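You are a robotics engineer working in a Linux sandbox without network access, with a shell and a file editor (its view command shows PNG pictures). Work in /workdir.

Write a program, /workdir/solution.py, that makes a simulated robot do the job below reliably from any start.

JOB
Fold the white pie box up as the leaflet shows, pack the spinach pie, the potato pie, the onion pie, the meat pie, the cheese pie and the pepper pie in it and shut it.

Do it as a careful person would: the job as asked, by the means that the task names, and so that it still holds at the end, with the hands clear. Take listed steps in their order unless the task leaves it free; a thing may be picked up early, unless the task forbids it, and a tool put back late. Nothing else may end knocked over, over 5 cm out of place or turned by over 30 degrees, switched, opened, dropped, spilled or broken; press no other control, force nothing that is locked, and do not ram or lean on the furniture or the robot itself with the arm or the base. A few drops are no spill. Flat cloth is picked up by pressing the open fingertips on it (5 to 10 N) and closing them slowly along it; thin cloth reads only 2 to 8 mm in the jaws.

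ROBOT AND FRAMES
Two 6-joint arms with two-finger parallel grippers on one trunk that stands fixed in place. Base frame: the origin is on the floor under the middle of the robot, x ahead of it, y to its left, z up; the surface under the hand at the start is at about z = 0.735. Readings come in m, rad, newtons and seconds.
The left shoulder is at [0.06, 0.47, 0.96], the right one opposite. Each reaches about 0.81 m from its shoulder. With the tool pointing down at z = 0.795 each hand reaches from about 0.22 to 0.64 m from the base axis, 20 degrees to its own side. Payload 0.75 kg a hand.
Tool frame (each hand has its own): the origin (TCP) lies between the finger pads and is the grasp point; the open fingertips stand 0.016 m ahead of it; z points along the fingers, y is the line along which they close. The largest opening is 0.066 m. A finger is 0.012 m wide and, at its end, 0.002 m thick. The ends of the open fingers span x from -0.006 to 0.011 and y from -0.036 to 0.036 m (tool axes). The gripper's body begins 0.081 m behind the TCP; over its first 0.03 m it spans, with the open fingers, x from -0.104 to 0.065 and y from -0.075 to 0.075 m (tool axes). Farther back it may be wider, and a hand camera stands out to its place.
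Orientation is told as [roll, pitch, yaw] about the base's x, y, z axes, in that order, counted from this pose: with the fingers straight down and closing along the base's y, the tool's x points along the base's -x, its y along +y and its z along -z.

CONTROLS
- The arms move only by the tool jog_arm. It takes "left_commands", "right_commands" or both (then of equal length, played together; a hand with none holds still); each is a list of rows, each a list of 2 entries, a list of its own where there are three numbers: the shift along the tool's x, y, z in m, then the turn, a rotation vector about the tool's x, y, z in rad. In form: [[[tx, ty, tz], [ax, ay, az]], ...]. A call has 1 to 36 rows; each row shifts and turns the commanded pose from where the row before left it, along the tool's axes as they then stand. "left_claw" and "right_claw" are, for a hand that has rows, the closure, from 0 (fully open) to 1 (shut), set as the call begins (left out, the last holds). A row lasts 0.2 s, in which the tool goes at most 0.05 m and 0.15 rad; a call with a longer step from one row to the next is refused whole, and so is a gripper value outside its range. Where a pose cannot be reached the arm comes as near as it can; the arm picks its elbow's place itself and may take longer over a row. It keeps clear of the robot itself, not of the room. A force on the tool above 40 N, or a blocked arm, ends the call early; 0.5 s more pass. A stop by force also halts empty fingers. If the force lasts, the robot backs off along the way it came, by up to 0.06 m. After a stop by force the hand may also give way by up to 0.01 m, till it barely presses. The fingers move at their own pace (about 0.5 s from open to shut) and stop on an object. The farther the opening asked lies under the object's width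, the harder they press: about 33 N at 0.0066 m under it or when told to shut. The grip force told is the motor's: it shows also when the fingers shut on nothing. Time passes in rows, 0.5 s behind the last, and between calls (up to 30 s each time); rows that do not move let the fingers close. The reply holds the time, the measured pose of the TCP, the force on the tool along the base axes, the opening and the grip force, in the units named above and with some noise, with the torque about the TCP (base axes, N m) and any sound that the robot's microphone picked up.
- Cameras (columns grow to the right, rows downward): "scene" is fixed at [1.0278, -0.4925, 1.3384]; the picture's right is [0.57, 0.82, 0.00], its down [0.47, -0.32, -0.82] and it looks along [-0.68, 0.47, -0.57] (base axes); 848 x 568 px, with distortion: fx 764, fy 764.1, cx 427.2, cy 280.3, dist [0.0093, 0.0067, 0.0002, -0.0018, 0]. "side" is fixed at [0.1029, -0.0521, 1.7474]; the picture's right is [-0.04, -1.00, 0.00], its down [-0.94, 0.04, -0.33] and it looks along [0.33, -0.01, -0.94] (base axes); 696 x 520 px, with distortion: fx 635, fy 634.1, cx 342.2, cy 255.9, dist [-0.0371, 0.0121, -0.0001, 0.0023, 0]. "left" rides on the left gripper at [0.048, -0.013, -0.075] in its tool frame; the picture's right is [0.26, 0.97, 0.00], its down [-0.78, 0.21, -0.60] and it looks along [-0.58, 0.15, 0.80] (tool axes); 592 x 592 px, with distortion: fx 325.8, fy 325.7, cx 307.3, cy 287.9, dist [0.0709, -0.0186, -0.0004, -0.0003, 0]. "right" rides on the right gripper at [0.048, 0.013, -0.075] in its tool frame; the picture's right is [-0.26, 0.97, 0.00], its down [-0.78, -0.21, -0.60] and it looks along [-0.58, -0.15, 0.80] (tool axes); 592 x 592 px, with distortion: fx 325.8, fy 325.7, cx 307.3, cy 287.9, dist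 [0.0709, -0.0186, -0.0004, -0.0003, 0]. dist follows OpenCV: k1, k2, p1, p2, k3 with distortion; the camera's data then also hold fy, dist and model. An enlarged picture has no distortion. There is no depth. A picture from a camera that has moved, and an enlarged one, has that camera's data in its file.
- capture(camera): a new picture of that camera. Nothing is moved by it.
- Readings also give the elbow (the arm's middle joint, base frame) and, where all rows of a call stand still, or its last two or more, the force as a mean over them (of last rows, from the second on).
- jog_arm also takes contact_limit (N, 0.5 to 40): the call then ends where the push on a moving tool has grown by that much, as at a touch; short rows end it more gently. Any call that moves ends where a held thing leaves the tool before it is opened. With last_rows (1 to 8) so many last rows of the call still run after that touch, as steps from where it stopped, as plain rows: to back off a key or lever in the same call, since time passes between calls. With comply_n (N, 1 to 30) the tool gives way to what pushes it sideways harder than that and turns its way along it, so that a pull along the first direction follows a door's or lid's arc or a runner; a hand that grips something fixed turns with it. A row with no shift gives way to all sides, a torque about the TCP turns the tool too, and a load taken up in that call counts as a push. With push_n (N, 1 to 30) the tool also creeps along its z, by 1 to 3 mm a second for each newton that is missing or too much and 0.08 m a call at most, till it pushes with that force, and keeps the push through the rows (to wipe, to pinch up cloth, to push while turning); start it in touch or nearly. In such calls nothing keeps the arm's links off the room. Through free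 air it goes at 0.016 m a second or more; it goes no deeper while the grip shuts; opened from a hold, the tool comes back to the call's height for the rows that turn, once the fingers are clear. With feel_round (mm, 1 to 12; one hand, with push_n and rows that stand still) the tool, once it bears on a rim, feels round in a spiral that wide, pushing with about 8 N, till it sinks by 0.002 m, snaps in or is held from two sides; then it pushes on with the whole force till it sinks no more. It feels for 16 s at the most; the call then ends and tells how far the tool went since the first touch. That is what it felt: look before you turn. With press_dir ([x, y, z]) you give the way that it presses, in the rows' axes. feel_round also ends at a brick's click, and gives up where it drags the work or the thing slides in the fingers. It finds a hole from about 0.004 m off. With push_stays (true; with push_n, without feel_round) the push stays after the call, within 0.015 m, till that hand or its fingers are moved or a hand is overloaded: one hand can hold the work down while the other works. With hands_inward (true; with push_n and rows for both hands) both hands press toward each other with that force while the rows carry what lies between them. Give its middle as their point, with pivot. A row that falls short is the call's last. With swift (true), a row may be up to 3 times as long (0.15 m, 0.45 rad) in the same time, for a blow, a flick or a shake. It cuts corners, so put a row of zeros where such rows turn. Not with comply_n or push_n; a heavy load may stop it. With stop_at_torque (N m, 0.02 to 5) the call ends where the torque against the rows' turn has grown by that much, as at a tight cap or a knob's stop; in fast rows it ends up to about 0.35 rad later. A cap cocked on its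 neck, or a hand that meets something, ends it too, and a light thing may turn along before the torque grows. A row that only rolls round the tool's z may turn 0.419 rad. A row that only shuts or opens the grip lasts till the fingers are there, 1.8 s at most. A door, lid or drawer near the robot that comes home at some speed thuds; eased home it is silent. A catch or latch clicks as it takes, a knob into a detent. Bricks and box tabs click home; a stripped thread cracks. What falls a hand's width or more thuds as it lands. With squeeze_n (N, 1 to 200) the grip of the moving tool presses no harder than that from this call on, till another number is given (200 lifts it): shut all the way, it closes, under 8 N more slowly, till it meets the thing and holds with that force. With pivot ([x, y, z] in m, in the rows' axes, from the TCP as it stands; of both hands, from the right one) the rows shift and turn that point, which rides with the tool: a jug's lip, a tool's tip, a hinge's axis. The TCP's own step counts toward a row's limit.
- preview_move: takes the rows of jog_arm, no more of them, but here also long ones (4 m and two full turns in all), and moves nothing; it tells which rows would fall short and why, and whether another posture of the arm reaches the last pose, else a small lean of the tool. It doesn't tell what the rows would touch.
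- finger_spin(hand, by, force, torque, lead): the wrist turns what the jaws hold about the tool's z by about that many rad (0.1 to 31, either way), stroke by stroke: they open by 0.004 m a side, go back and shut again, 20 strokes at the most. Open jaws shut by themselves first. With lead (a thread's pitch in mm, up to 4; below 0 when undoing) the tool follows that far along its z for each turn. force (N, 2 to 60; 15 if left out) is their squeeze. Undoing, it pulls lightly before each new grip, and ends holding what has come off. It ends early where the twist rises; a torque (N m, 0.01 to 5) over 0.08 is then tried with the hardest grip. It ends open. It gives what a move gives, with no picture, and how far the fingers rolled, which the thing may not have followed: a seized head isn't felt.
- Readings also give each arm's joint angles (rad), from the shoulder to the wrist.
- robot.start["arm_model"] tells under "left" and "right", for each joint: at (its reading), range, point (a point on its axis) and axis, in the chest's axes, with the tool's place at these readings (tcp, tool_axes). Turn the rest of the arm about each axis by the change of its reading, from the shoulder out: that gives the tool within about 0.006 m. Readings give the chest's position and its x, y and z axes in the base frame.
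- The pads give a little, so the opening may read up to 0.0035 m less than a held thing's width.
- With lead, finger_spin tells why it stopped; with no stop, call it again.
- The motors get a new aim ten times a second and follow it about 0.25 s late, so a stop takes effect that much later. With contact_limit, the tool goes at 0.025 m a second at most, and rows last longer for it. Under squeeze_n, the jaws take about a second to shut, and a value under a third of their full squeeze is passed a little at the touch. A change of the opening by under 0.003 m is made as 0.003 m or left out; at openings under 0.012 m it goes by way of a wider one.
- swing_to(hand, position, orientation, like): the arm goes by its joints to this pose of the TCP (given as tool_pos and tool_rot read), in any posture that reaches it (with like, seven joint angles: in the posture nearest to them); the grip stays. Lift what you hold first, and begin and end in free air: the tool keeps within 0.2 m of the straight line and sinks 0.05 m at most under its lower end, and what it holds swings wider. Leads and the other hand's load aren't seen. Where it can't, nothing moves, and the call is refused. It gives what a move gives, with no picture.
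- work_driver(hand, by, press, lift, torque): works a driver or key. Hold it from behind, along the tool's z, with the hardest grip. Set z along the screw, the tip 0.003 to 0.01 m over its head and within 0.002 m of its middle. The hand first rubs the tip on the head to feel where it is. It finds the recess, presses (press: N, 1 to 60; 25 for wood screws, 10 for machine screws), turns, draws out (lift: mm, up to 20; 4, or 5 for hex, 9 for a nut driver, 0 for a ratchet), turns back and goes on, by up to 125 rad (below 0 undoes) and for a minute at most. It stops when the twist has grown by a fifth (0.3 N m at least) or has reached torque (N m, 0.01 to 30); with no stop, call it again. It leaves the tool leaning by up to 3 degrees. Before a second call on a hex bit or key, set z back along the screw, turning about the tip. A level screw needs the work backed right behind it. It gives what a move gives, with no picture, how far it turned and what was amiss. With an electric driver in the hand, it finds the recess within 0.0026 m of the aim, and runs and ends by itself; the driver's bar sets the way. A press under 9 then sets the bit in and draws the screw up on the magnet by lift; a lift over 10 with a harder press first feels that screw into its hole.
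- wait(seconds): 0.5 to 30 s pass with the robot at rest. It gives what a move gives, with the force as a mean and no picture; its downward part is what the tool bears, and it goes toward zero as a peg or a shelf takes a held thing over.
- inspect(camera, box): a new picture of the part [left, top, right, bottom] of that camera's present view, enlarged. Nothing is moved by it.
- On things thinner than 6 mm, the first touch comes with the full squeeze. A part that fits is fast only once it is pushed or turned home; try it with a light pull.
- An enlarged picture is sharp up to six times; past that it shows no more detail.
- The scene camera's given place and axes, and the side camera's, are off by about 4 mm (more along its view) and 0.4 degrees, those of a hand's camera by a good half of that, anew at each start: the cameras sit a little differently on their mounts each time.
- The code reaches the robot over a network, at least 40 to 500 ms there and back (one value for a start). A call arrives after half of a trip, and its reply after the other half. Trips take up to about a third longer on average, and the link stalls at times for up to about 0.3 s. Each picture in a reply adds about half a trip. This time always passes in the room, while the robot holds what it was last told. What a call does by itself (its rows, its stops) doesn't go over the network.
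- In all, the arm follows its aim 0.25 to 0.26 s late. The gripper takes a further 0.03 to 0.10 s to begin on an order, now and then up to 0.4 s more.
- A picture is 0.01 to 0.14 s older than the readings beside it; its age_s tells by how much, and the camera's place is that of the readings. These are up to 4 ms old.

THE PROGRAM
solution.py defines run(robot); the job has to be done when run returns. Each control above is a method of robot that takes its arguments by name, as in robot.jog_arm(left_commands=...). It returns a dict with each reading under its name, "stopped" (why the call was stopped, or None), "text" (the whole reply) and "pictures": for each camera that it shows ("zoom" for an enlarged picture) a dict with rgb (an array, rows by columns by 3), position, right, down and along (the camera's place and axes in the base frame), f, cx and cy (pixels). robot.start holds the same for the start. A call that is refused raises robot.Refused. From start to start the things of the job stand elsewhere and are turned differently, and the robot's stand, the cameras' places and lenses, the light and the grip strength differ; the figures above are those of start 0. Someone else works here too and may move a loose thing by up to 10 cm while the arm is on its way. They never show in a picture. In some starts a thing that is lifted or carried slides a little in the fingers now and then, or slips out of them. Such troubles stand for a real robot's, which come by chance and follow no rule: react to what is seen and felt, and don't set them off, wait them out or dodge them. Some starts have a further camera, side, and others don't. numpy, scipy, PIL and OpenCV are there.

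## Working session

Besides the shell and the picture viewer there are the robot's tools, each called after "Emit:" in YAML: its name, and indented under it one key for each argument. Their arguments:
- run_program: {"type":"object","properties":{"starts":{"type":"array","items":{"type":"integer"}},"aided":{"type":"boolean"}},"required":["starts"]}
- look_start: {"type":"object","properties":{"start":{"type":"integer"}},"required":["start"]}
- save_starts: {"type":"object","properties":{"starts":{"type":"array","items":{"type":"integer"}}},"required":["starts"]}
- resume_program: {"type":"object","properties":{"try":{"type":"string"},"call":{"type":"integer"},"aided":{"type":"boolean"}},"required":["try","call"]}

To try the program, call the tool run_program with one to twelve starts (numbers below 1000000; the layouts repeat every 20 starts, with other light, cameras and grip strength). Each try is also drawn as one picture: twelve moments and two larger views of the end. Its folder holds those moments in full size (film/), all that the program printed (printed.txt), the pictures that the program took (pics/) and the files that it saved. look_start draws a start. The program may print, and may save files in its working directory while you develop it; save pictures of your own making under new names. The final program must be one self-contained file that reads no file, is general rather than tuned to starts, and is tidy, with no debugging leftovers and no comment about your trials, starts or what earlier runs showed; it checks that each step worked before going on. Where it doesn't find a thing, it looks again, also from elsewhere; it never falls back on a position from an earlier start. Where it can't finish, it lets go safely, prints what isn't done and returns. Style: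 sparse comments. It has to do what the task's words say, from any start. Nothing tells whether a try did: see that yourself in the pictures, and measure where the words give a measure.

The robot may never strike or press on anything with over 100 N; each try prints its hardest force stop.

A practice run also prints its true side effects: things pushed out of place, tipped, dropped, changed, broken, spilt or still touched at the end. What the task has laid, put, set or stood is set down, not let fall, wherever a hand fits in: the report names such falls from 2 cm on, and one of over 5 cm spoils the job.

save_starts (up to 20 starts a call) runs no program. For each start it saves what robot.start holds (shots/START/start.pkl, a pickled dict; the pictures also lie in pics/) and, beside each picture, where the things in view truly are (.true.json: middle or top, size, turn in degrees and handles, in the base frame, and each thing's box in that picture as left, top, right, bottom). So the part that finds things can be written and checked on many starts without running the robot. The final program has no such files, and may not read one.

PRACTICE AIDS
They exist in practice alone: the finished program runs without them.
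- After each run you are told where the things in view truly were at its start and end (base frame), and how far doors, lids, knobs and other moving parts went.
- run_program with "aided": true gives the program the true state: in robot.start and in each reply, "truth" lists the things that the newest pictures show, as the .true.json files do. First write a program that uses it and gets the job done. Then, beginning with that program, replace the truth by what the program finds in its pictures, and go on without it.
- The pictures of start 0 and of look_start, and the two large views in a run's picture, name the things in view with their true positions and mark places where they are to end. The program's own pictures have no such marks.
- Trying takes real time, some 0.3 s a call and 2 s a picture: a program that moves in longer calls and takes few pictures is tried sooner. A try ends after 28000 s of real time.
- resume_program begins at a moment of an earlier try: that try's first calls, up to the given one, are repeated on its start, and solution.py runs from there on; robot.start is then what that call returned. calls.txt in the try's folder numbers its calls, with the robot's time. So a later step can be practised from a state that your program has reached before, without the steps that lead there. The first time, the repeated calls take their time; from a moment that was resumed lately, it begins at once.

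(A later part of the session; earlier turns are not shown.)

View /workdir/pics/m0.png

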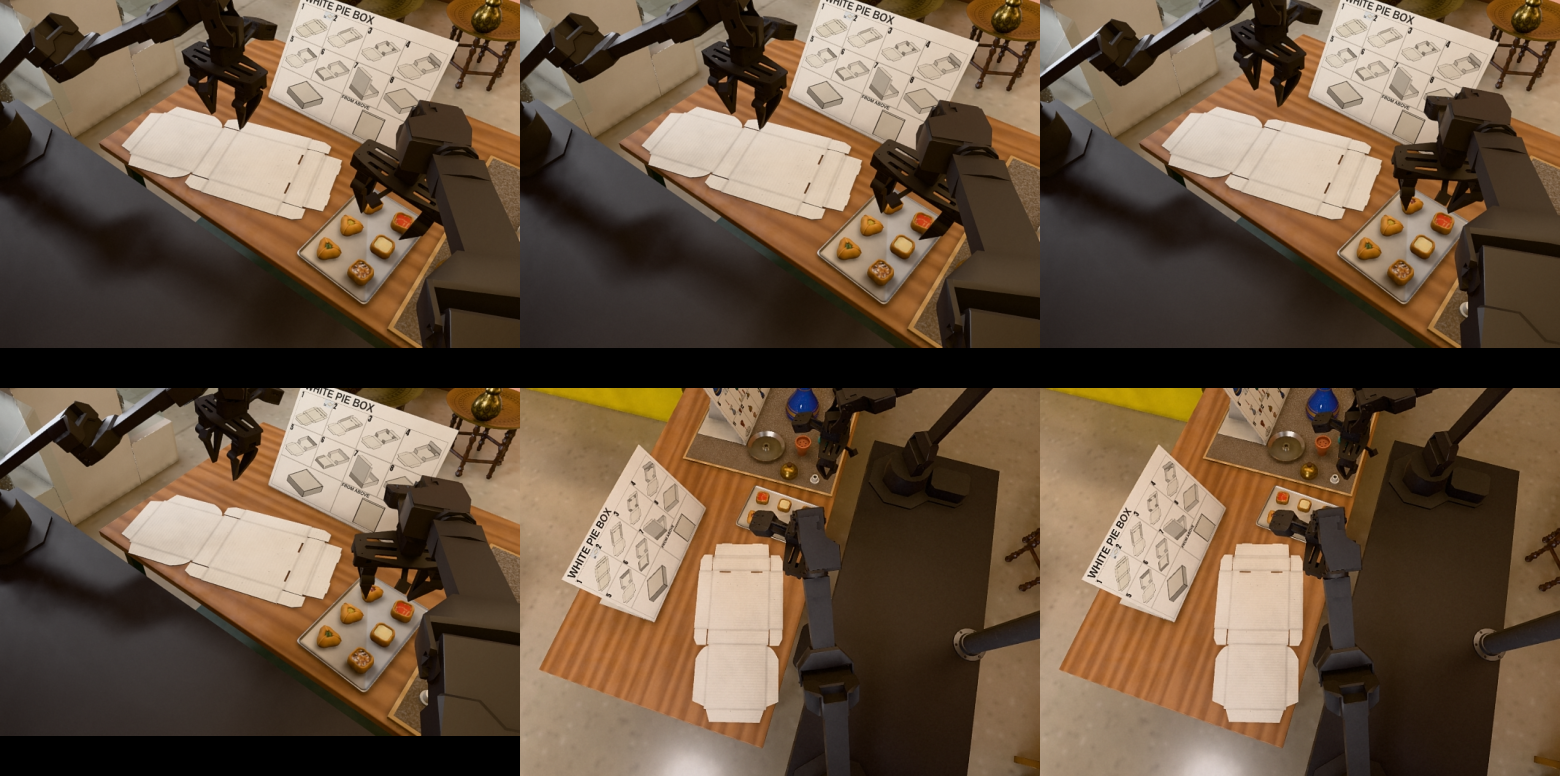

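```bash
cd /workdir && ls && wc -l src/* && cat build.sh final.sh && cat src/d_arm.py
```

```text
__pycache__
build.sh
clear.py
dry.py
final.sh
go.sh
kin.py
lg.sh
pics
pnp.pkl
q.py
res.sh
runs
shots
show.py
sm.py
solution.py
src
start0
t_blank.py
t_cal.py
t_ev.py
t_fing.py
t_fr2.py
t_fr3.py
t_fric.py
t_model.py
t_n.py
t_name.py
t_name2.py
t_pie.py
t_pie2.py
t_pnp.py
t_q.py
t_tr.py
t_track.py
t_v.py
t_wide.py
tools.py
tr.py
   120 src/a_core.py
   154 src/b_box.py
   127 src/c_see.py
   216 src/c_track.py
    83 src/c_vpie.py
   219 src/d_arm.py
    53 src/e_cal.py
   271 src/f_job.py
   251 src/g_fold.py
   168 src/h_lid.py
   213 src/i_pack.py
   160 src/x_dev.py
    20 src/x_exp.py
  2055 total
#!/bin/bash
# build.sh [checkpoint.pkl]
cd /workdir; cat src/[a-w]_*.py src/x_dev.py > solution.py
if [ -n "$1" ]; then echo "STATE='$(base64 -w0 $1)'" >> solution.py; python3 -c "import pickle;print('call',pickle.load(open('$1','rb'))[0])"; fi
cat ${2:-src/x_exp.py} >> solution.py; python3 -m py_compile solution.py
#!/bin/bash
cd /workdir; cat src/[a-w]_*.py | grep -v '# dev$' > solution.py; python3 -m py_compile solution.py; wc solution.py


STIFFNESS = np.array([140.0, 265.0, 260.0, 55.0, 80.0, 10.0])
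THINNEST = {'card': 0.0008, 'pie': 0.025}
# By how much a joint trails its aim: a bias, its friction, and the growth of both with the hand's reach.
LAG = np.array([[0, 2.3, 0, 0], [-8, 20, -48, 26], [0, 6.7, 0, 0], [0, 3, 0, 0], [0, 3.8, 0, 0], [0, 3, 0, 0]]) / 1000
LAG_SPREAD = np.array([[1.5, 0.6, 0, 0], [5, 1.5, 20, 4], [4, 0.7, 15, 0], [8, 0.5, 0, 0], [4, 0.6, 0, 0], [8, 0.5, 0, 0]]) / 1000


class Trouble(Exception):
    pass


def need(condition, otherwise):
    if not condition:
        raise Trouble(otherwise)


class Arm:
    """One arm: its command, what it reads, where it truly is, and the friction by which it trails."""

    def __init__(self, name, start):
        self.name = name
        self.chain = Chain(start['arm_model'][name], np.array(start['chest position']))
        self.offset, self.base, self.hand = np.zeros(6), np.eye(4), np.eye(4)
        self.lag, self.lag_cov = LAG.copy(), np.array([np.diag(s) ** 2 for s in LAG_SPREAD])
        self.heading, self.load = np.zeros(6), None
        self.take(start)
        self.cmd, self.q_cmd, self.q_goal = self.read.copy(), self.q.copy(), self.q.copy()
        self.mount = inv(self.read) @ View(start['pictures'][name]).T

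    def take(self, reply):
        self.read = pose(reply[self.name + '_tool_pos'],
                         Rot.from_euler('xyz', reply[self.name + '_tool_rot']).as_matrix() @ DOWN)
        self.q = self.chain.ik(self.read, np.array(reply[self.name + '_joint angles'])[self.chain.keep])[0]
        self.opening = reply[self.name + '_opening']

    def true(self, q):
        return self.base @ self.chain.fk(q + self.offset) @ self.hand

    @property
    def at(self):
        return self.true(self.q)

    @property
    def goal(self):
        return self.true(self.q_goal)

    @property
    def camera(self):
        return self.at @ self.mount

    def set_errors(self, x):
        self.offset, self.base, self.hand = x[:6], pose(x[6:9], rotv(x[9:12])), pose(x[12:15], rotv(x[15:18]))

    def solve(self, T, q):
        q, miss = self.chain.ik(inv(self.base) @ T @ inv(self.hand), q + self.offset)
        return q - self.offset, miss

    def posture(self, T):
        """Joint angles for a pose with the elbow up and the wrist bent down; None if there are none."""
        for twist, roll in product((0.0, 1.4, -1.4), (0.0, 2.0, -2.0)):
            q, miss = self.solve(T, np.array([0.7, 0.6, 1.4, twist, 1.0, roll]))
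            if miss < 0.001 and q[4] > 0:
                return q
        return None

    def joints(self, path):
        """Joint angles along a path of true poses."""
        out, q = [], self.q_goal
        for T in path:
            q, miss = self.solve(T, q)
            need(miss < 0.004, f'the {self.name} hand cannot reach {T[:3, 3].round(3).tolist()}')
            out.append(q)
        return out

    def aims(self, qs, forces):
        """Joint aims that lead each moving joint by its friction, and by the force that the fingertips are to give."""
        out = []
        for q, force in zip(qs, forces):
            self.heading = np.clip(self.heading + (q - self.q_goal) / 0.001, -1, 1)
            self.q_goal = q
            T, J = self.chain.jac(q)
            give = J.T @ np.r_[force, np.cross(T[:3, 2] * TIP, force)] / STIFFNESS
            if force[2] < -1:
                self.heading[1:3] = np.sign(give[1:3])
            out.append(q + (self.lag * self.lag_terms(J)).sum(1) + give)
        return out

    def lag_terms(self, J):
        reach = -J[2, 1] - 0.48
        return np.c_[np.ones(6), self.heading, np.full(6, reach), self.heading * reach]

    def learn(self, moved):
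        """Updates the friction estimate after a move through free air."""
        for j, h in enumerate(self.lag_terms(self.chain.jac(self.q)[1])):
            P = self.lag_cov[j] + np.diag([LAG_SPREAD[j, 0] * 0.35, 0, 0, 0]) ** 2
            noise = 0.002 if abs(moved[j]) > 0.003 else 0.002 + self.lag[j, 1]
            gain = P @ h / (h @ P @ h + noise ** 2)
            self.lag[j] += gain * np.clip(self.q_cmd[j] - self.q[j] - h @ self.lag[j], -0.03, 0.03)
            self.lag_cov[j] = P - np.outer(gain, h @ P)


def padded(items, count):
    return items + [items[-1]] * (count - len(items))


class Rig:
    """Both arms, moved in true poses."""

    def __init__(self, robot):
        self.robot = robot
        self.left, self.right = Arm('left', robot.start), Arm('right', robot.start)
        self.arms = (self.left, self.right)
        self.reply, self.clicks = robot.start, 0

    def take(self, reply):
        self.reply = reply
        self.clicks += reply['text'].count('click')
        for arm in self.arms:
            if arm.name + '_tool_pos' in reply:
                arm.take(reply)

    def play(self, joints, claws=None, forces=None, free=True, rest=1, **options):
        """Plays lists of joint angles, one a row, for one arm or both."""
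        count = max(len(qs) for qs in joints.values()) + rest
        aims, before = {}, {arm: arm.q for arm in joints}
        for arm, qs in joints.items():
            push = list(np.reshape((forces or {}).get(arm, np.zeros(3)), (-1, 3)))
            aims[arm] = arm.aims(padded(qs, count), padded(push, count))
        options.update({arm.name + '_claw': float(c) for arm, c in (claws or {}).items()})
        waiting = [{arm: aims[arm][i] for arm in joints} for i in range(count)]
        for _ in range(20):
            waiting = self.send(waiting, options)
            if not waiting:
                break
        if free and not forces:
            for arm in joints:
                arm.learn(arm.q - before[arm])

    def send(self, waiting, options):
        """Sends one call's worth of joint aims and gives back those that are still to be played."""
        last, steps = {arm: arm.q_cmd for arm in waiting[0]}, []
        for aim_ in waiting:
            jumps = [inv(arm.chain.fk(last[arm])) @ arm.chain.fk(q) for arm, q in aim_.items()]
            parts = max(len(line(np.eye(4), D, 0.043, 0.13)) for D in jumps)
            steps += [{arm: last[arm] + (q - last[arm]) * (k + 1) / parts for arm, q in aim_.items()} for k in range(parts)]
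            last = aim_
        rows, poses = {}, {}
        for arm in last:
            poses[arm] = [arm.cmd] + [arm.chain.fk(step[arm]) for step in steps[:36]]
            moves = [inv(A) @ B for A, B in zip(poses[arm], poses[arm][1:])]
            rows[arm.name + '_commands'] = [[D[:3, 3].tolist(), logr(D[:3, :3]).tolist()] for D in moves]
        try:
            self.take(self.robot.jog_arm(**rows, **options))
        except self.robot.Refused as refusal:
            self.halt(last, Trouble(f'a move was refused: {refusal}'))
        stopped = str(self.reply['stopped'] or '')
        log_stop(self.reply)  # dev
        for arm in last:
            arm.cmd, arm.q_cmd = (arm.read.copy(), arm.q.copy()) if stopped else (poses[arm][-1], steps[:36][-1][arm])
        for arm in self.arms:
            if arm.load and (arm.opening < THINNEST[arm.load] or arm.load == 'pie' and 'left the tool' in stopped):
                lost, arm.load = arm.load, None
                self.halt(last, Trouble(f'the {lost} slipped out of the {arm.name} hand'))
        if not stopped:
            return steps[36:]
        if 'left the tool' not in stopped:
            self.halt(last, Trouble('a hand ran into something'))
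        row = re.search(r'row (\d+)', stopped)
        return steps[min(int(row.group(1)) if row else 1, len(steps)) - 1:]

    def halt(self, arms, trouble):
        for arm in arms:
            arm.q_goal = arm.q.copy()
        raise trouble

    def follow(self, paths, **options):
        return self.play({arm: arm.joints(path) for arm, path in paths.items()}, **options)

    def go(self, arm, *stops, step=0.03, claw=None, force=None, **options):
        """Moves one hand in straight lines through the given poses."""
        path, T = [], arm.goal
        for stop in stops:
            path += line(T, stop, step, min(0.12, step * 8))
            T = stop
        return self.follow({arm: path}, claws=None if claw is None else {arm: claw},
                           forces=None if force is None else {arm: force}, **options)

    def swing(self, goals, claws=None, rest=1):
        """Moves hands to poses by their joints; for free air."""
        ends = {arm: arm.posture(T) for arm, T in goals.items()}
        for arm, q in ends.items():
            need(q is not None, f'the {arm.name} hand cannot reach {goals[arm][:3, 3].round(3).tolist()}')
        n = max(int(np.max(np.abs(q - arm.q_goal) / [0.06, 0.06, 0.08, 0.12, 0.12, 0.12])) + 1 for arm, q in ends.items())
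        return self.play({arm: list(np.linspace(arm.q_goal, q, n + 1)[1:]) for arm, q in ends.items()}, claws, rest=rest)

    def settle(self, arm, T, within=0.0012, tries=3):
        for _ in range(tries):
            if apart(arm.at, T) < within:
                break
            arm.q_goal = arm.q.copy()
            self.go(arm, T, step=0.01)

    def grip(self, arm, claw, rows=3, **options):
        return self.play({arm: [arm.q_goal] * rows}, claws={arm: claw}, free=False, rest=0, **options)

    def shut(self, arm, **options):
        """Shuts the fingers and waits till they stand; gives their opening."""
        for _ in range(6):
            before = arm.opening
            self.grip(arm, 1, **options)
            if abs(arm.opening - before) < 0.0007:
                break
        return arm.opening

    def picture(self, name):
        self.take(self.robot.capture(camera=name))
        return View(self.reply['pictures'][name])
```

```bash
cd /workdir && cat src/f_job.py
```

```text
FINGER = np.array([0.0031, 0.0, TIP])
PARK = {'left': pose([0.33, 0.36, 0.98], aim(-40, 0)), 'right': pose([0.33, -0.33, 0.98], aim(40, 0))}
# Where the left hand looks at the flat blank from: x and y beside its middle, z, heading, lean and roll.
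SURVEY = ((-0.09, 0.02, 0.95, -15, 5, 0), (-0.06, 0.07, 0.88, -10, 15, 0), (-0.02, 0.02, 0.86, -50, 20, -100),
          (0.03, -0.03, 0.87, -70, 25, -160), (0.05, 0.0, 0.86, -70, 30, -30), (-0.02, 0.0, 0.86, -90, 25, 0),
          (-0.06, 0.08, 0.87, -125, 20, 20))
RESTING = dict(x=0.007, y=0.007, yaw=2, roll=0.5, pitch=1.5, rise=0.0007)
CARRIED = dict(x=0.016, y=0.008, yaw=2, roll=3, pitch=3.5, rise=0.003)
LEVEL = dict(roll=0.0, pitch=0.0, rise=0.0)
SIDES, EARS, HEELS, WINGS = ([(kind, 1), (kind, -1)] for kind in ('side', 'ear', 'heel', 'wing'))


def claw_for(opening):
    return float(np.clip(1 - opening / 0.066, 0, 1))


def finger_points(opening, length=0.06):
    """Points on the edges of both fingers, in the tool's frame."""
    t = np.arange(0, length, 0.002)
    return np.vstack([np.c_[x, s * y, TIP - t] for s in (-1, 1) for x in (-0.0016 - 0.357 * t, 0.0079 + 0.2 * t)
                      for y in (opening / 2 + 0.096 * t, opening / 2 + 0.002 + 0.44 * t)])


def lowest_point(R, opening):
    """The middle of the fingertips' lowest edge."""
    P = finger_points(opening, 0.001)
    height = P @ R[2]
    return P[height < height.min() + 0.0005].mean(0)


def spreads(state, loose):
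    """How far each value of a state may be off; folds that lie hidden in the box are left out."""
    hidden = list(EARS) if state['inner'] > 60 else []
    if state['back'] + state['lid'] > 150:
        hidden += WINGS + HEELS + ['lip']
    tilted = abs(state['roll']) > 10 or abs(state['pitch']) > 5
    return {**(CARRIED if tilted else RESTING), **{name: loose.get(name, 2) for name in FOLDS if name not in hidden}}


class Job:
    """What the robot knows of the box, and the ways in which it looks at it and handles it."""

    def __init__(self, robot):
        self.rig = Rig(robot)
        self.left, self.right = self.rig.arms
        self.fixed = {name: View(p) for name, p in robot.start['pictures'].items() if name in ('scene', 'side')}
        self.corrections, self.held = {}, {}
        self.state = dict.fromkeys((*POSE_KEYS, *FOLDS), 0.0)

    @property
    def box(self):
        return placed(self.state)['floor']

    def park(self, *arms):
        self.rig.swing({arm: PARK[arm.name] for arm in arms})

    def find_flat(self):
        """Looks for the flat blank with the fixed cameras and, from place to place, with the left hand's."""
        rig, arm = self.rig, self.left
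        views = [(view, view.T) for view in map(rig.picture, self.fixed)]
        rig.swing({self.right: PARK['right']}, claws={self.right: 0})
        for x, y in ((0.33, 0.08), (0.3, 0.2), (0.4, 0.0)):
            rig.swing({arm: pose([x, y, 0.98], aim(-15, 5))}, claws={arm: 0}, rest=2)
            view = rig.picture(arm.name)
            views.append((view, view.T))
            for guess in (find_blank(views), find_blank(views[-1:])):
                _, (P, _, _), share = fit_flat(view, inv(view.T) @ guess)
                if share > 0.8 and len(P) > 80:
                    return guess
        raise Trouble('the flat box was not found')

    def calibrate(self):
        rig, survey = self.rig, Survey(self.rig.arms, self.find_flat())
        x0, y0 = min(survey.blank[0, 3], 0.45), survey.blank[1, 3]
        stops = {arm: [pose([x0 + x, middle + y * s, z], aim(heading * s, lean, roll * s)) for x, y, z, heading, lean, roll in SURVEY]
                 for arm, s, middle in ((self.left, 1, y0), (self.right, -1, min(y0 - 0.04, 0.0)))}
        for arm in rig.arms:
            views = []
            for T in stops[arm]:
                if arm.posture(T) is not None:
                    rig.swing({arm: T}, rest=2)
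                    view = rig.picture(arm.name)
                    if not views:
                        arm.mount = fit_mount([view], inv(arm.read) @ view.T, arm.opening)
                    if survey.add(arm, view, survey.blank) or survey.add(arm, view, find_blank([(view, arm.camera)])):
                        views.append(view)
                        need(survey.solve() < 3, 'the flat box moved while it was measured')
            log(arm.name, len(views), short(place_of(survey.blank)))  # dev
            need(len(views) >= 4, f'the {arm.name} hand could not make out the flat box')
            arm.mount = fit_mount(views, arm.mount, arm.opening)
            self.park(arm)
        self.state.update(place_of(survey.blank))
        views = {name: self.enlarged(name) for name in self.fixed}
        rig.swing({self.left: stops[self.left][0]}, rest=2)
        need(survey.add(self.left, rig.picture('left'), survey.blank) and survey.solve() < 3, 'the flat box moved while it was measured')
        log('cal', survey.solve(), survey.errors * ERROR_SPREAD * 1000)  # dev
        self.state.update(place_of(survey.blank))
        for name, view in views.items():
            self.calibrate_fixed(name, view)

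    def calibrate_fixed(self, name, view):
        if view is None:
            return
        match = Match([Sight(view, view.T, (0.004, 0.007))], self.state, dict(x=0.008, y=0.008, yaw=1))
        match.search_pose(['x', 'y', 'yaw'])
        match.refine((7, 4))
        camera = self.box @ inv(placed(match.state)['floor']) @ match.sights[0].camera
        match = Match([Sight(view, camera, (0.004, 0.007))], self.state, dict(x=1e-5))
        match.refine((4, 3, 3))
        log(name, round(match.count), round(match.share, 2))  # dev
        if match.count > 60 and match.share > 0.6:
            self.corrections[name] = match.sights[0].camera @ inv(view.T)

    def enlarged(self, name):
        """A fixed camera's picture of the box alone, or None where that is out of its view."""
        view = self.fixed[name]
        px = view.pixels(apply(inv(view.T), np.vstack([apply(F, CORNERS[panel]) for panel, F in placed(self.state).items()])))
        low, high = np.maximum(px.min(0) - 25, 0), np.minimum(px.max(0) + 25, view.size)
        if (high - low).min() < 60:
            return None
        return View(self.rig.robot.inspect(camera=name, box=[int(a) for a in (*low, *high)])['pictures']['zoom'])

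    def fixed_sights(self, take):
        views = {name: take(name) for name in self.corrections}
        return [Sight(view, self.corrections[name] @ view.T, (0.002, 0.003)) for name, view in views.items() if view]

    def look(self, arm, loose=None):
        """Measures the box with a hand's camera and the fixed ones; loose gives the spread of folds that are in doubt."""
        state = self.state if self.held else {**self.state, **LEVEL}
        spread = spreads(state, loose or {})
        wider = {key: value if key in (*POSE_KEYS, 'top', 'inner') else max(value, 12) for key, value in spread.items()}
        own = Sight(self.rig.picture(arm.name), arm.camera, (0.0005, 0.001))
        sights = [own] + self.fixed_sights(self.enlarged)
        match = Match(sights, state, spread).fit()
        if match.share < 0.85:
            match = match.unless(Match(sights, state, wider).fit())
        if match.share < 0.72:
            sights = [own] + self.fixed_sights(self.rig.picture)
            match = match.unless(Match(sights, search_table(sights, state), wider).fit())
        log_look(self, arm, sights, state, spread, match)  # dev
        need(match.share > 0.55, 'the box is not to be seen as it should be')
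        self.state = match.state

    def approach(self, arm, target, loose=None, claw=0):
        """Brings a hand to a pose that goes with the box and looks from there, again if the box lies elsewhere."""
        for _ in range(3):
            T = target()
            self.rig.swing({arm: T}, claws={arm: claw})
            self.look(arm, loose)
            if apart(target(), T) < 0.025:
                break

    def overlook(self, arm, v, loose=None):
        """Looks down on the box, v mm along its middle line."""
        R, spot = aim(-20 if arm is self.left else 45, 8), apply(arm.mount, unit([0, -0.27, 1]) * 0.33)
        self.approach(arm, lambda: self.tip(0, v, 0, self.box[:3, :3].T @ R, spot), loose)

    def tip(self, u, v, z, R, point=FINGER):
        """The tool pose that puts a point of the fingers at (u, v) on the box and z over the table, in mm."""
        R = self.box[:3, :3] @ R
        return pose(apply(self.box, [u / 1000, v / 1000, z / 1000 - CARD / 2]) - R @ point, R)

    def clasp(self, name, along, radius, skew=0.0, flip=1):
        """A tool pose on a panel: the fingers on both faces, pointing at its crease from radius mm."""
        R = rotv(EZ * np.radians(skew)) @ np.c_[-flip * EY, flip * EZ, -EX]
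        return crease(name, along) @ pose(EX * radius / 1000 - R @ FINGER, R)

    def against(self, name, state, R, along, radius, opening=0.0, level=False, finger=1):
        """The tool pose in which a fingertip, radius mm from a panel's crease, touches its outer face."""
        F = placed(state)[name]
        spot = apply(F @ crease(name, along), EX * radius / 1000)
        T = pose(spot - R @ (FINGER + finger * EY * opening / 2), R)
        fingers = finger_points(opening)
        fingers = fingers[finger * fingers[:, 1] >= 0] if opening else fingers
        way = F[:3, 2] * [1, 1, not level]
        for _ in range(3):
            P = apply(inv(F) @ T, fingers)
            depth = P[_inside(PANELS[name][2], P[:, :2], 0.001), 2].max(initial=-0.004) + CARD / 2
            T = pose(-way * depth / (way @ way)) @ T
        return T

    def take(self, arm, name, local, angle=-90, opening=0.04, standoff=0.055, look=True):
        """Grips a panel by its faces, which lifts it to the given angle if it lies below that."""
        def stops():
            F = placed(self.state)[name]
            end = placed({**self.state, name: max(angle, self.state[name])})[name] @ local
            astride = pose(apply(F @ local, FINGER) - apply(end, FINGER)) @ end
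            away = F[:3, :3] @ local[:3, 2] * -standoff
            return pose(away) @ astride, pose(away * 0.8) @ astride, astride, end
        rig = self.rig
        for _ in range(3 if look else 1):
            if look:
                self.approach(arm, lambda: stops()[0], claw=claw_for(opening))
            else:
                rig.swing({arm: stops()[0]}, claws={arm: claw_for(opening)})
            rig.go(arm, *stops()[1:3], step=0.015)
            rig.go(arm, stops()[3], claw=1, squeeze_n=200, free=False, rest=2)
            if arm.opening > 0.004:
                rig.shut(arm)
            log('take', name, arm.opening)  # dev
            if THINNEST['card'] < arm.opening < 0.0045:
                self.state[name], self.held[arm], arm.load = max(angle, self.state[name]), (name, local), 'card'
                return
            rig.grip(arm, claw_for(opening))
            rig.go(arm, stops()[0], step=0.018, free=False)
        raise Trouble(f'the {arm.name} hand got no hold of the card')

    def move(self, *changes, pace=1.0):
        """Takes the box through the given states; each hand that holds a panel goes with it."""
        paths, states = {arm: [] for arm in self.held}, [self.state]
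        for change in changes:
            start, frames = states[-1], placed(states[-1])
            now = {arm: inv(frames[panel]) @ (paths[arm][-1] if paths[arm] else arm.goal)
                   for arm, (panel, _) in self.held.items()}

            def hands(s):
                frames = placed(between(start, change, s))
                return {arm: frames[panel] @ blend(now[arm], local, s) for arm, (panel, local) in self.held.items()}
            probes = [hands(s) for s in np.linspace(0, 1, 5)]
            count = max(sum(len(line(a[arm], b[arm], 0.003, 0.022)) for a, b in zip(probes, probes[1:])) for arm in paths)
            for s in np.linspace(0, 1, int(np.ceil(count / 5 / pace)) + 1)[1:]:
                states.append(between(start, change, s))
                for arm, T in hands(s).items():
                    paths[arm].append(T)
        joints = {arm: arm.joints(path) for arm, path in paths.items()}
        try:
            self.rig.play(joints, free=False)
            self.state = states[-1]
        except Trouble:
            self.state = states[1 + np.argmin(sum(np.abs(np.array(qs) - arm.q).sum(1) for arm, qs in joints.items()))]
            raise

    def let_go(self, arm, opening=0.03, standoff=0.055):
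        del self.held[arm]
        arm.load = None
        self.rig.grip(arm, claw_for(opening), rows=2)
        self.rig.go(arm, back(arm.goal, standoff), step=0.018)

    def press(self, spots, force, opening=0.03):
        """Sets fingertips on the flat card, at (u, v, tool axes) for each hand, and presses."""
        rig = self.rig
        at = {arm: self.tip(u, v, 3, self.box[:3, :3].T @ R, lowest_point(R, opening)) for arm, (u, v, R) in spots.items()}
        rig.swing({arm: up(T, 0.075) for arm, T in at.items()}, claws={arm: claw_for(opening) for arm in at})
        rig.follow({arm: line(arm.goal, up(T, 0.012), 0.022) + line(up(T, 0.012), T, 0.005) for arm, T in at.items()}, free=False)
        rig.follow({arm: [T] * 2 for arm, T in at.items()}, forces={arm: -EZ * force for arm in at})

    def lift(self, *arms):
        self.rig.follow({arm: line(arm.goal, up(arm.goal, 0.08), 0.022) for arm in arms}, free=False)

    def stand_clear(self):
        """Lays the box down, lets go of it and parks both hands."""
        rig = self.rig
        self.held = {arm: hold for arm, hold in self.held.items() if arm.load}
        if self.held:
            with suppress(Trouble):
                self.move(LEVEL)
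        self.held = {}
        for arm in rig.arms:
            arm.load = None
        for arm in sorted(rig.arms, key=lambda arm: -arm.at[2, 3]):
            with suppress(Trouble):
                rig.grip(arm, claw_for(arm.opening + 0.015), squeeze_n=200)
            for away in (back, back, up, up, up, up, up):
                if arm.goal[2, 3] < 0.93:
                    with suppress(Trouble):
                        rig.go(arm, away(arm.goal, 0.028), step=0.014, free=False, rest=0)
        for arm in rig.arms:
            with suppress(Trouble):
                self.park(arm)
```

```bash
cd /workdir && cat src/i_pack.py src/c_vpie.py
```

```text
# The pies' places (u, v) in the box, the farthest first so that no pie is carried over another.
PLACES = np.array([(-35, 56), (35, 56), (-35, 0), (35, 1), (35, -52), (-35, -54)]) / 1000
PIE_GRIP = np.array([0.0031, 0.0, TIP - 0.005])
# How high a pie is carried, and the v at which it waits before the front wall.
OVER_PIES, OVER_WALL, GATE = 0.036, 0.055, -0.138
# Where the right hand looks for pies.
SWEEP = ((0.46, -0.28), (0.35, -0.28), (0.57, -0.28), (0.4, -0.15))


def pie_pose(place, foot, heading, lean):
    """The tool pose round a pie, the fingertips just over its foot."""
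    R = aim(heading, lean)
    T = pose(np.r_[place, foot] - R @ PIE_GRIP, R)
    return up(T, foot + 0.0015 - apply(T, lowest_point(R, 0.05))[2])


def grip_offset(pie, heading):
    """From a pie's middle to the middle between the jaws, along the line on which they close."""
    across = rotv(EZ * np.radians(heading))[:2, 1]
    return (pie_reach(pie.corners, pie.yaw, across) - pie_reach(pie.corners, pie.yaw, -across)) / 2 * across


class Packing(Closing):
    """The pies, and the order of the whole job."""

    def __init__(self, robot):
        super().__init__(robot)
        self.filled = set()

    def in_box(self, place):
        return apply(inv(self.box), np.r_[place, PIE_FOOT])[:2]

    def slot_of(self, pie):
        """The number of the place in the box at which a pie lies, or None."""
        distances = np.linalg.norm((PLACES - self.in_box(pie.place)) * [0.6, 1], axis=1)
        return distances.argmin() if distances.min() < 0.012 else None

    def slot_pose(self, slot, lean):
        return pie_pose(apply(self.box, np.r_[PLACES[slot], 0])[:2], TABLE + CARD + 0.001, self.state['yaw'] + 90, lean)

    def counter(self):
        return Counter(self.rig.picture('right'), self.right.camera)

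    def look_for_pies(self, place):
        arm, R = self.right, aim(80 if place[0] > 0.33 else 40, 6)
        spot = apply(arm.mount, unit([0, -0.36, 1]) * 0.28)
        self.rig.swing({arm: pose(np.r_[place, PIE_FOOT] - R @ spot, R)}, claws={arm: 0})
        return self.counter().pies(place, 0.2, 0.5)

    def pies_in_box(self):
        self.overlook(self.right, 0, {'back': 6})
        pies = [pie for pie in self.counter().pies(self.box[:2, 3], 0.11, 0.35) if (np.abs(self.in_box(pie.place)) < 0.085).all()]
        log_pies(self, 'in box', pies)  # dev
        return pies

    def loose_pies(self, count, last):
        """Looks for so many pies outside the box, first where they were last seen."""
        pies = []
        for place in ([np.mean([pie.place for pie in last], 0)] if last else []) + list(SWEEP):
            with suppress(Trouble):
                pies = distinct(pies + [pie for pie in self.look_for_pies(place) if (np.abs(self.in_box(pie.place)) > 0.1).any()])
            if sum(pie.score > 0.72 for pie in pies) >= count:
                break
        log_pies(self, 'loose', pies)  # dev
        return pies[:count]

    def pie_grasp(self, pie, slot):
        """The heading and lean with which the right hand reaches both a pie and its place, and has room for its fingers."""
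        arm, options = self.right, []

        def strain(T):
            q, miss = arm.solve(T, np.array([0.5, 0.8, 1.3, 0.0, 0.9, 0.0]))
            return 1e4 * miss + 200 * max(0, q[1] - 1.05) + 100 * max(0, 0.45 - q[4]) + 4 * abs(q[5] + 0.8)
        leans = {lean: strain(self.slot_pose(slot, lean)) + lean for lean in (8, 14, 20, 26)}
        for turn in range(0, 360, 60 if pie.corners == 3 else 90):
            heading = (pie.yaw + turn + 180) % 360 - 180
            if -60 < heading < 150:
                middle = pie.place + grip_offset(pie, heading)
                spots = np.array(list(product(np.arange(-8, 9, 2), np.r_[-44:-31:2, 32:45:2]))) / 1000
                spots = middle + spots @ rotv(EZ * np.radians(heading))[:2, :2].T
                walls = np.mean([0.085 < np.abs(self.in_box(spot)).max() < 0.105 for spot in spots[::5]])
                crowding = 250 * (pie.counter.clutter(spots[None]) + walls)
                options += [(cost + crowding + strain(pie_pose(middle, PIE_FOOT, heading, lean)), heading, lean) for lean, cost in leans.items()]
        return min(options)[1:]

    def pick(self, pie, slot):
        """Grips a pie, following it if it has been moved; gives the tool's lean."""
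        rig, arm = self.rig, self.right
        heading, lean = self.pie_grasp(pie, slot)

        def target():
            return pie_pose(pie.place + grip_offset(pie, heading), PIE_FOOT, heading, lean)
        rig.swing({arm: back(target(), 0.075)}, claws={arm: 0})
        for standoff in (0.075, 0.04):
            rig.go(arm, back(target(), standoff), step=0.015)
            seen = self.counter().fit(pie.place)
            log_pies(self, f'close {heading:.0f} {lean}', [seen])  # dev
            need(seen.score > 0.45 and seen.corners == pie.corners and np.linalg.norm(seen.place - pie.place) < 0.011, 'a pie has moved')
            step = 360 / pie.corners / (2 if pie.corners == 3 else 1)
            heading, pie = heading + (seen.yaw - heading + step / 2) % step - step / 2, seen
        T = target()
        rig.go(arm, back(T, 0.025), T, step=0.01)
        rig.settle(arm, T)
        rig.grip(arm, 1, squeeze_n=3, rows=6)
        for _ in range(4):
            if rig.shut(arm, squeeze_n=3) < 0.048:
                break
            rig.go(arm, up(arm.goal, 0.0015), free=False)
        log('gripped', arm.opening, rig.reply['right_grip_force'], (arm.at[:3, 3] - T[:3, 3]) * 1000)  # dev
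        need(0.033 < arm.opening < 0.052, 'the right hand got no hold of a pie')
        arm.load = 'pie'
        return lean

    def set_down(self, goal):
        rig, arm = self.rig, self.right
        rig.go(arm, up(goal, 0.015), step=0.015, rest=0)
        rig.go(arm, goal, step=0.005)
        peek(self, f'down {arm.opening}', (0, 0, 0), 0.13)  # dev
        arm.load = None
        rig.grip(arm, claw_for(arm.opening + 0.017), squeeze_n=200)
        rig.go(arm, up(goal, 0.03), up(goal, 0.07), step=0.015)

    def pack(self, pie, slot):
        rig, arm = self.rig, self.right
        lean = self.pick(pie, slot)
        start, (u, v) = arm.goal, self.in_box(pie.place)

        def gate(height):
            return up(pose(self.box[:3, 1] * (GATE - PLACES[slot, 1])) @ self.slot_pose(slot, lean), height)
        try:
            rig.go(arm, up(start, 0.015), step=0.008, rest=0, free=False)
            if v < GATE:
                rig.go(arm, up(start, OVER_PIES), gate(OVER_PIES), step=0.02)
                self.look(arm)
                way = [gate(OVER_WALL)]
            else:
                way = [up(start, OVER_PIES if max(abs(u), abs(v)) < 0.09 else OVER_WALL)]
            goal = self.slot_pose(slot, lean)
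            rig.go(arm, *way, up(goal, way[-1][2, 3] - goal[2, 3]), step=0.02, rest=0)
        except Trouble:
            if arm.load:
                rig.go(arm, up(start, max(arm.goal[2, 3] - start[2, 3], OVER_PIES)), step=0.02, rest=0)
                self.set_down(start)
            raise
        self.set_down(goal)

    def pack_pies(self):
        """Packs the pies in their order; one that lies in the box where it was not set down is set down anew."""
        loose, tidied = [], 0
        for _ in range(16):
            inside = self.pies_in_box()
            strays = [pie for pie in inside if self.slot_of(pie) not in self.filled and tidied < 4]
            if len(inside) >= len(PIES) and not strays:
                return
            self.fetch(self.right, **PACKING)
            if strays:
                pie, tidied = strays[0], tidied + 1
            else:
                loose = self.loose_pies(len(PIES) - len(inside), loose)
                need(loose, 'a pie was not found')
                pie = loose.pop(np.argmin([list(PIES).index(pie.name) for pie in loose]))
            others = np.array([self.in_box(other.place) for other in inside if other is not pie] + [[1, 1]])
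            slot = int(np.argmax([min(np.abs((others - place) / [0.06, 0.048]).max(1).min(), 0.9) for place in PLACES]))
            try:
                self.pack(pie, slot)
                self.filled.add(slot)
            except Trouble as trouble:
                log('TROUBLE', trouble)  # dev
                self.right.load = None
                self.rig.grip(self.right, 0, squeeze_n=200)
                self.lift(self.right)
        raise Trouble('a pie could not be packed')

    def stages(self):
        """What is to be done in turn, and the folds that are in doubt after a failed attempt."""
        return (('measuring the flat box', self.calibrate, None),
                ('folding the sides up', self.raise_sides, SIDES),
                ('folding the back ears in', self.fold_heels, SIDES + HEELS),
                ('folding the front ears in', self.fold_ears, SIDES + EARS),
                ('rolling the front', self.close_front, [WALL, 'front', 'top', 'inner']),
                ('folding the flaps of the lid', self.fold_flaps, list(FLAPS)),
                ('raising the back and the lid', self.raise_lid, ['back']),
                ('packing the pies', self.pack_pies, ['back']),
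                ('shutting the lid', self.shut, ['back', 'lid']))

    def achieve(self, act, doubtful):
        """Tries a stage up to four times; gives None, or what kept it from working."""
        for attempt in range(4):
            try:
                if attempt and doubtful:
                    self.overlook(self.left, 40, dict.fromkeys(doubtful, 35))
                    self.park(self.left)
                return act()
            except Trouble as trouble:
                log('TROUBLE', trouble)  # dev
                reason = str(trouble)
                self.stand_clear()
        return reason


def run(robot):
    job = Packing(robot)
    stages = job.stages()
    for number, (_, act, doubtful) in enumerate(stages):
        reason = job.achieve(act, doubtful)
        if reason:
            print(f'Stopped, as {reason}. Not done: {", ".join(name for name, _, _ in stages[number:])}.')
            return
    with suppress(Trouble):
        job.park(job.left, job.right)
    print('The box is folded, packed and shut.')


PIE_FOOT = TABLE + 0.004
# By the number of corners: the radius through their centres, and the middle and half the height of the outline.
PIE_SHAPES = {3: (0.0146, 0.008, 0.004), 4: (0.0135, 0.011, 0.008)}
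PIE_ROUND = 0.012
# Each pie's corners and its filling, in logarithms: the least and the usual red over green, and half the least green over blue.
PIES = {'spinach': (3, (0.0, 0.39, 0.3)), 'potato': (3, (0.25, 0.4, 0.37)), 'onion': (3, (0.43, 0.5, 0.09)),
        'meat': (4, (0.21, 0.43, 0.1)), 'cheese': (4, (0.15, 0.18, 0.18)), 'pepper': (4, (0.67, 1.03, 0.28))}
Pie = namedtuple('Pie', 'name corners place yaw score counter')


def pie_reach(corners, yaw, directions):
    """How far a pie with a side along yaw reaches from its middle in the given directions."""
    angles = np.radians(yaw + 90 + (np.arange(corners) + 0.5) * 360 / corners)
    return PIE_SHAPES[corners][0] * (directions @ np.array([np.cos(angles), np.sin(angles)])).max(-1) + PIE_ROUND


def distinct(pies):
    kept = []
    for pie in sorted(pies, key=lambda pie: -pie.score):
        if all(np.linalg.norm(pie.place - other.place) > 0.033 for other in kept):
            kept.append(pie)
    return kept


class Counter:
    """A hand's picture, read for pies."""

    def __init__(self, view, camera):
        self.view, self.camera = view, camera
        self.rgb = cv2.GaussianBlur(view.rgb.astype(np.float32), (0, 0), 1) + 8
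        self.dark = 0.31 * np.percentile(self.rgb[..., 0], 90)

    def colours(self, xy, height=0.009):
        """Logarithms of red, green and blue over the given places, and where these show."""
        Q = apply(inv(self.camera), np.concatenate([xy, np.full(xy.shape[:-1] + (1,), PIE_FOOT + height)], -1))
        px = self.view.pixels(Q)
        rgb = sample(self.rgb, px)
        r, g, b = np.moveaxis(np.log(rgb), -1, 0)
        return r, g, b, self.view.within(px) & (Q[..., 2] > 0.03) & (rgb[..., 0] > self.dark)

    def crust(self, xy):
        """About 1 on crust, 0 on wood and where nothing shows, -1 on tray and card."""
        r, g, b, shown = self.colours(xy)
        return ((np.clip(2 * g - r - b, 0, 0.6) / 0.6 + np.clip(r - b - 0.4, 0, 1) - 1) * shown).astype(np.float32)

    def clutter(self, xy):
        """Which share of these places shows anything but tray or card."""
        r, _, b, shown = self.colours(xy)
        return np.mean(np.where(shown, r - b > 0.9, 0.1))

    def fit(self, near):
        field, cells = self.crust(grid(near, 0.052, 0.001)), grid(0, 0.04, 0.001) @ COMPASS.T
        slant = (near - self.camera[:2, 3]) / (self.camera[2, 3] - PIE_FOOT)
        best = (-1.0,)
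        for corners, (_, _, smear) in PIE_SHAPES.items():
            for yaw in range(0, 360 // corners, 5):
                beyond = (cells - pie_reach(corners, yaw, COMPASS) - smear * np.abs(COMPASS @ slant)).max(2)
                inner, outer = (np.clip(s * beyond / 0.001, 0, 1) * (np.abs(beyond) < 0.004) for s in (-1, 1))
                crust, around = (cv2.matchTemplate(field, (ring / ring.sum()).astype(np.float32), cv2.TM_CCORR) for ring in (inner, outer))
                _, score, _, at = cv2.minMaxLoc((crust - around) / (1 - np.minimum(around, 0)))
                best = max(best, (score, corners, yaw, at))
        score, corners, yaw, at = best
        place = near + np.array(at) * 0.001 - 0.012 - slant * (PIE_SHAPES[corners][1] - 0.009)
        r, g, b, shown = self.colours(grid(place, 0.009, 0.001), 0.016)
        filling = np.r_[np.percentile(r - g, [4, 50]), np.percentile(g - b, 4) / 2]
        name = min(PIES, key=lambda name: (PIES[name][0] != corners, np.linalg.norm(filling - PIES[name][1])))
        return Pie(name, corners, place, yaw, score * (1 if shown.all() and np.linalg.norm(slant) < 1 else 0.8), self)

    def pies(self, centre, half, least):
        """The pies within half of a place, the clearest first."""
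        xy, radius = grid(centre, half, 0.003), np.linalg.norm(grid(0, 0.039, 0.003), axis=2)
        kernel = ((radius > 0.014) & (radius < 0.024)) - 0.5 * ((radius > 0.031) & (radius < 0.038))
        likely = cv2.filter2D(np.maximum(self.crust(xy), 0), -1, kernel / (kernel > 0).sum(), borderType=cv2.BORDER_CONSTANT)
        found = []
        for _ in range(14):
            _, score, _, (i, j) = cv2.minMaxLoc(likely)
            if score < 0.2:
                break
            found.append(self.fit(xy[j, i]))
            likely[np.linalg.norm(xy - xy[j, i], axis=2) < 0.025] = 0
        return distinct([pie for pie in found if pie.score > least])
```

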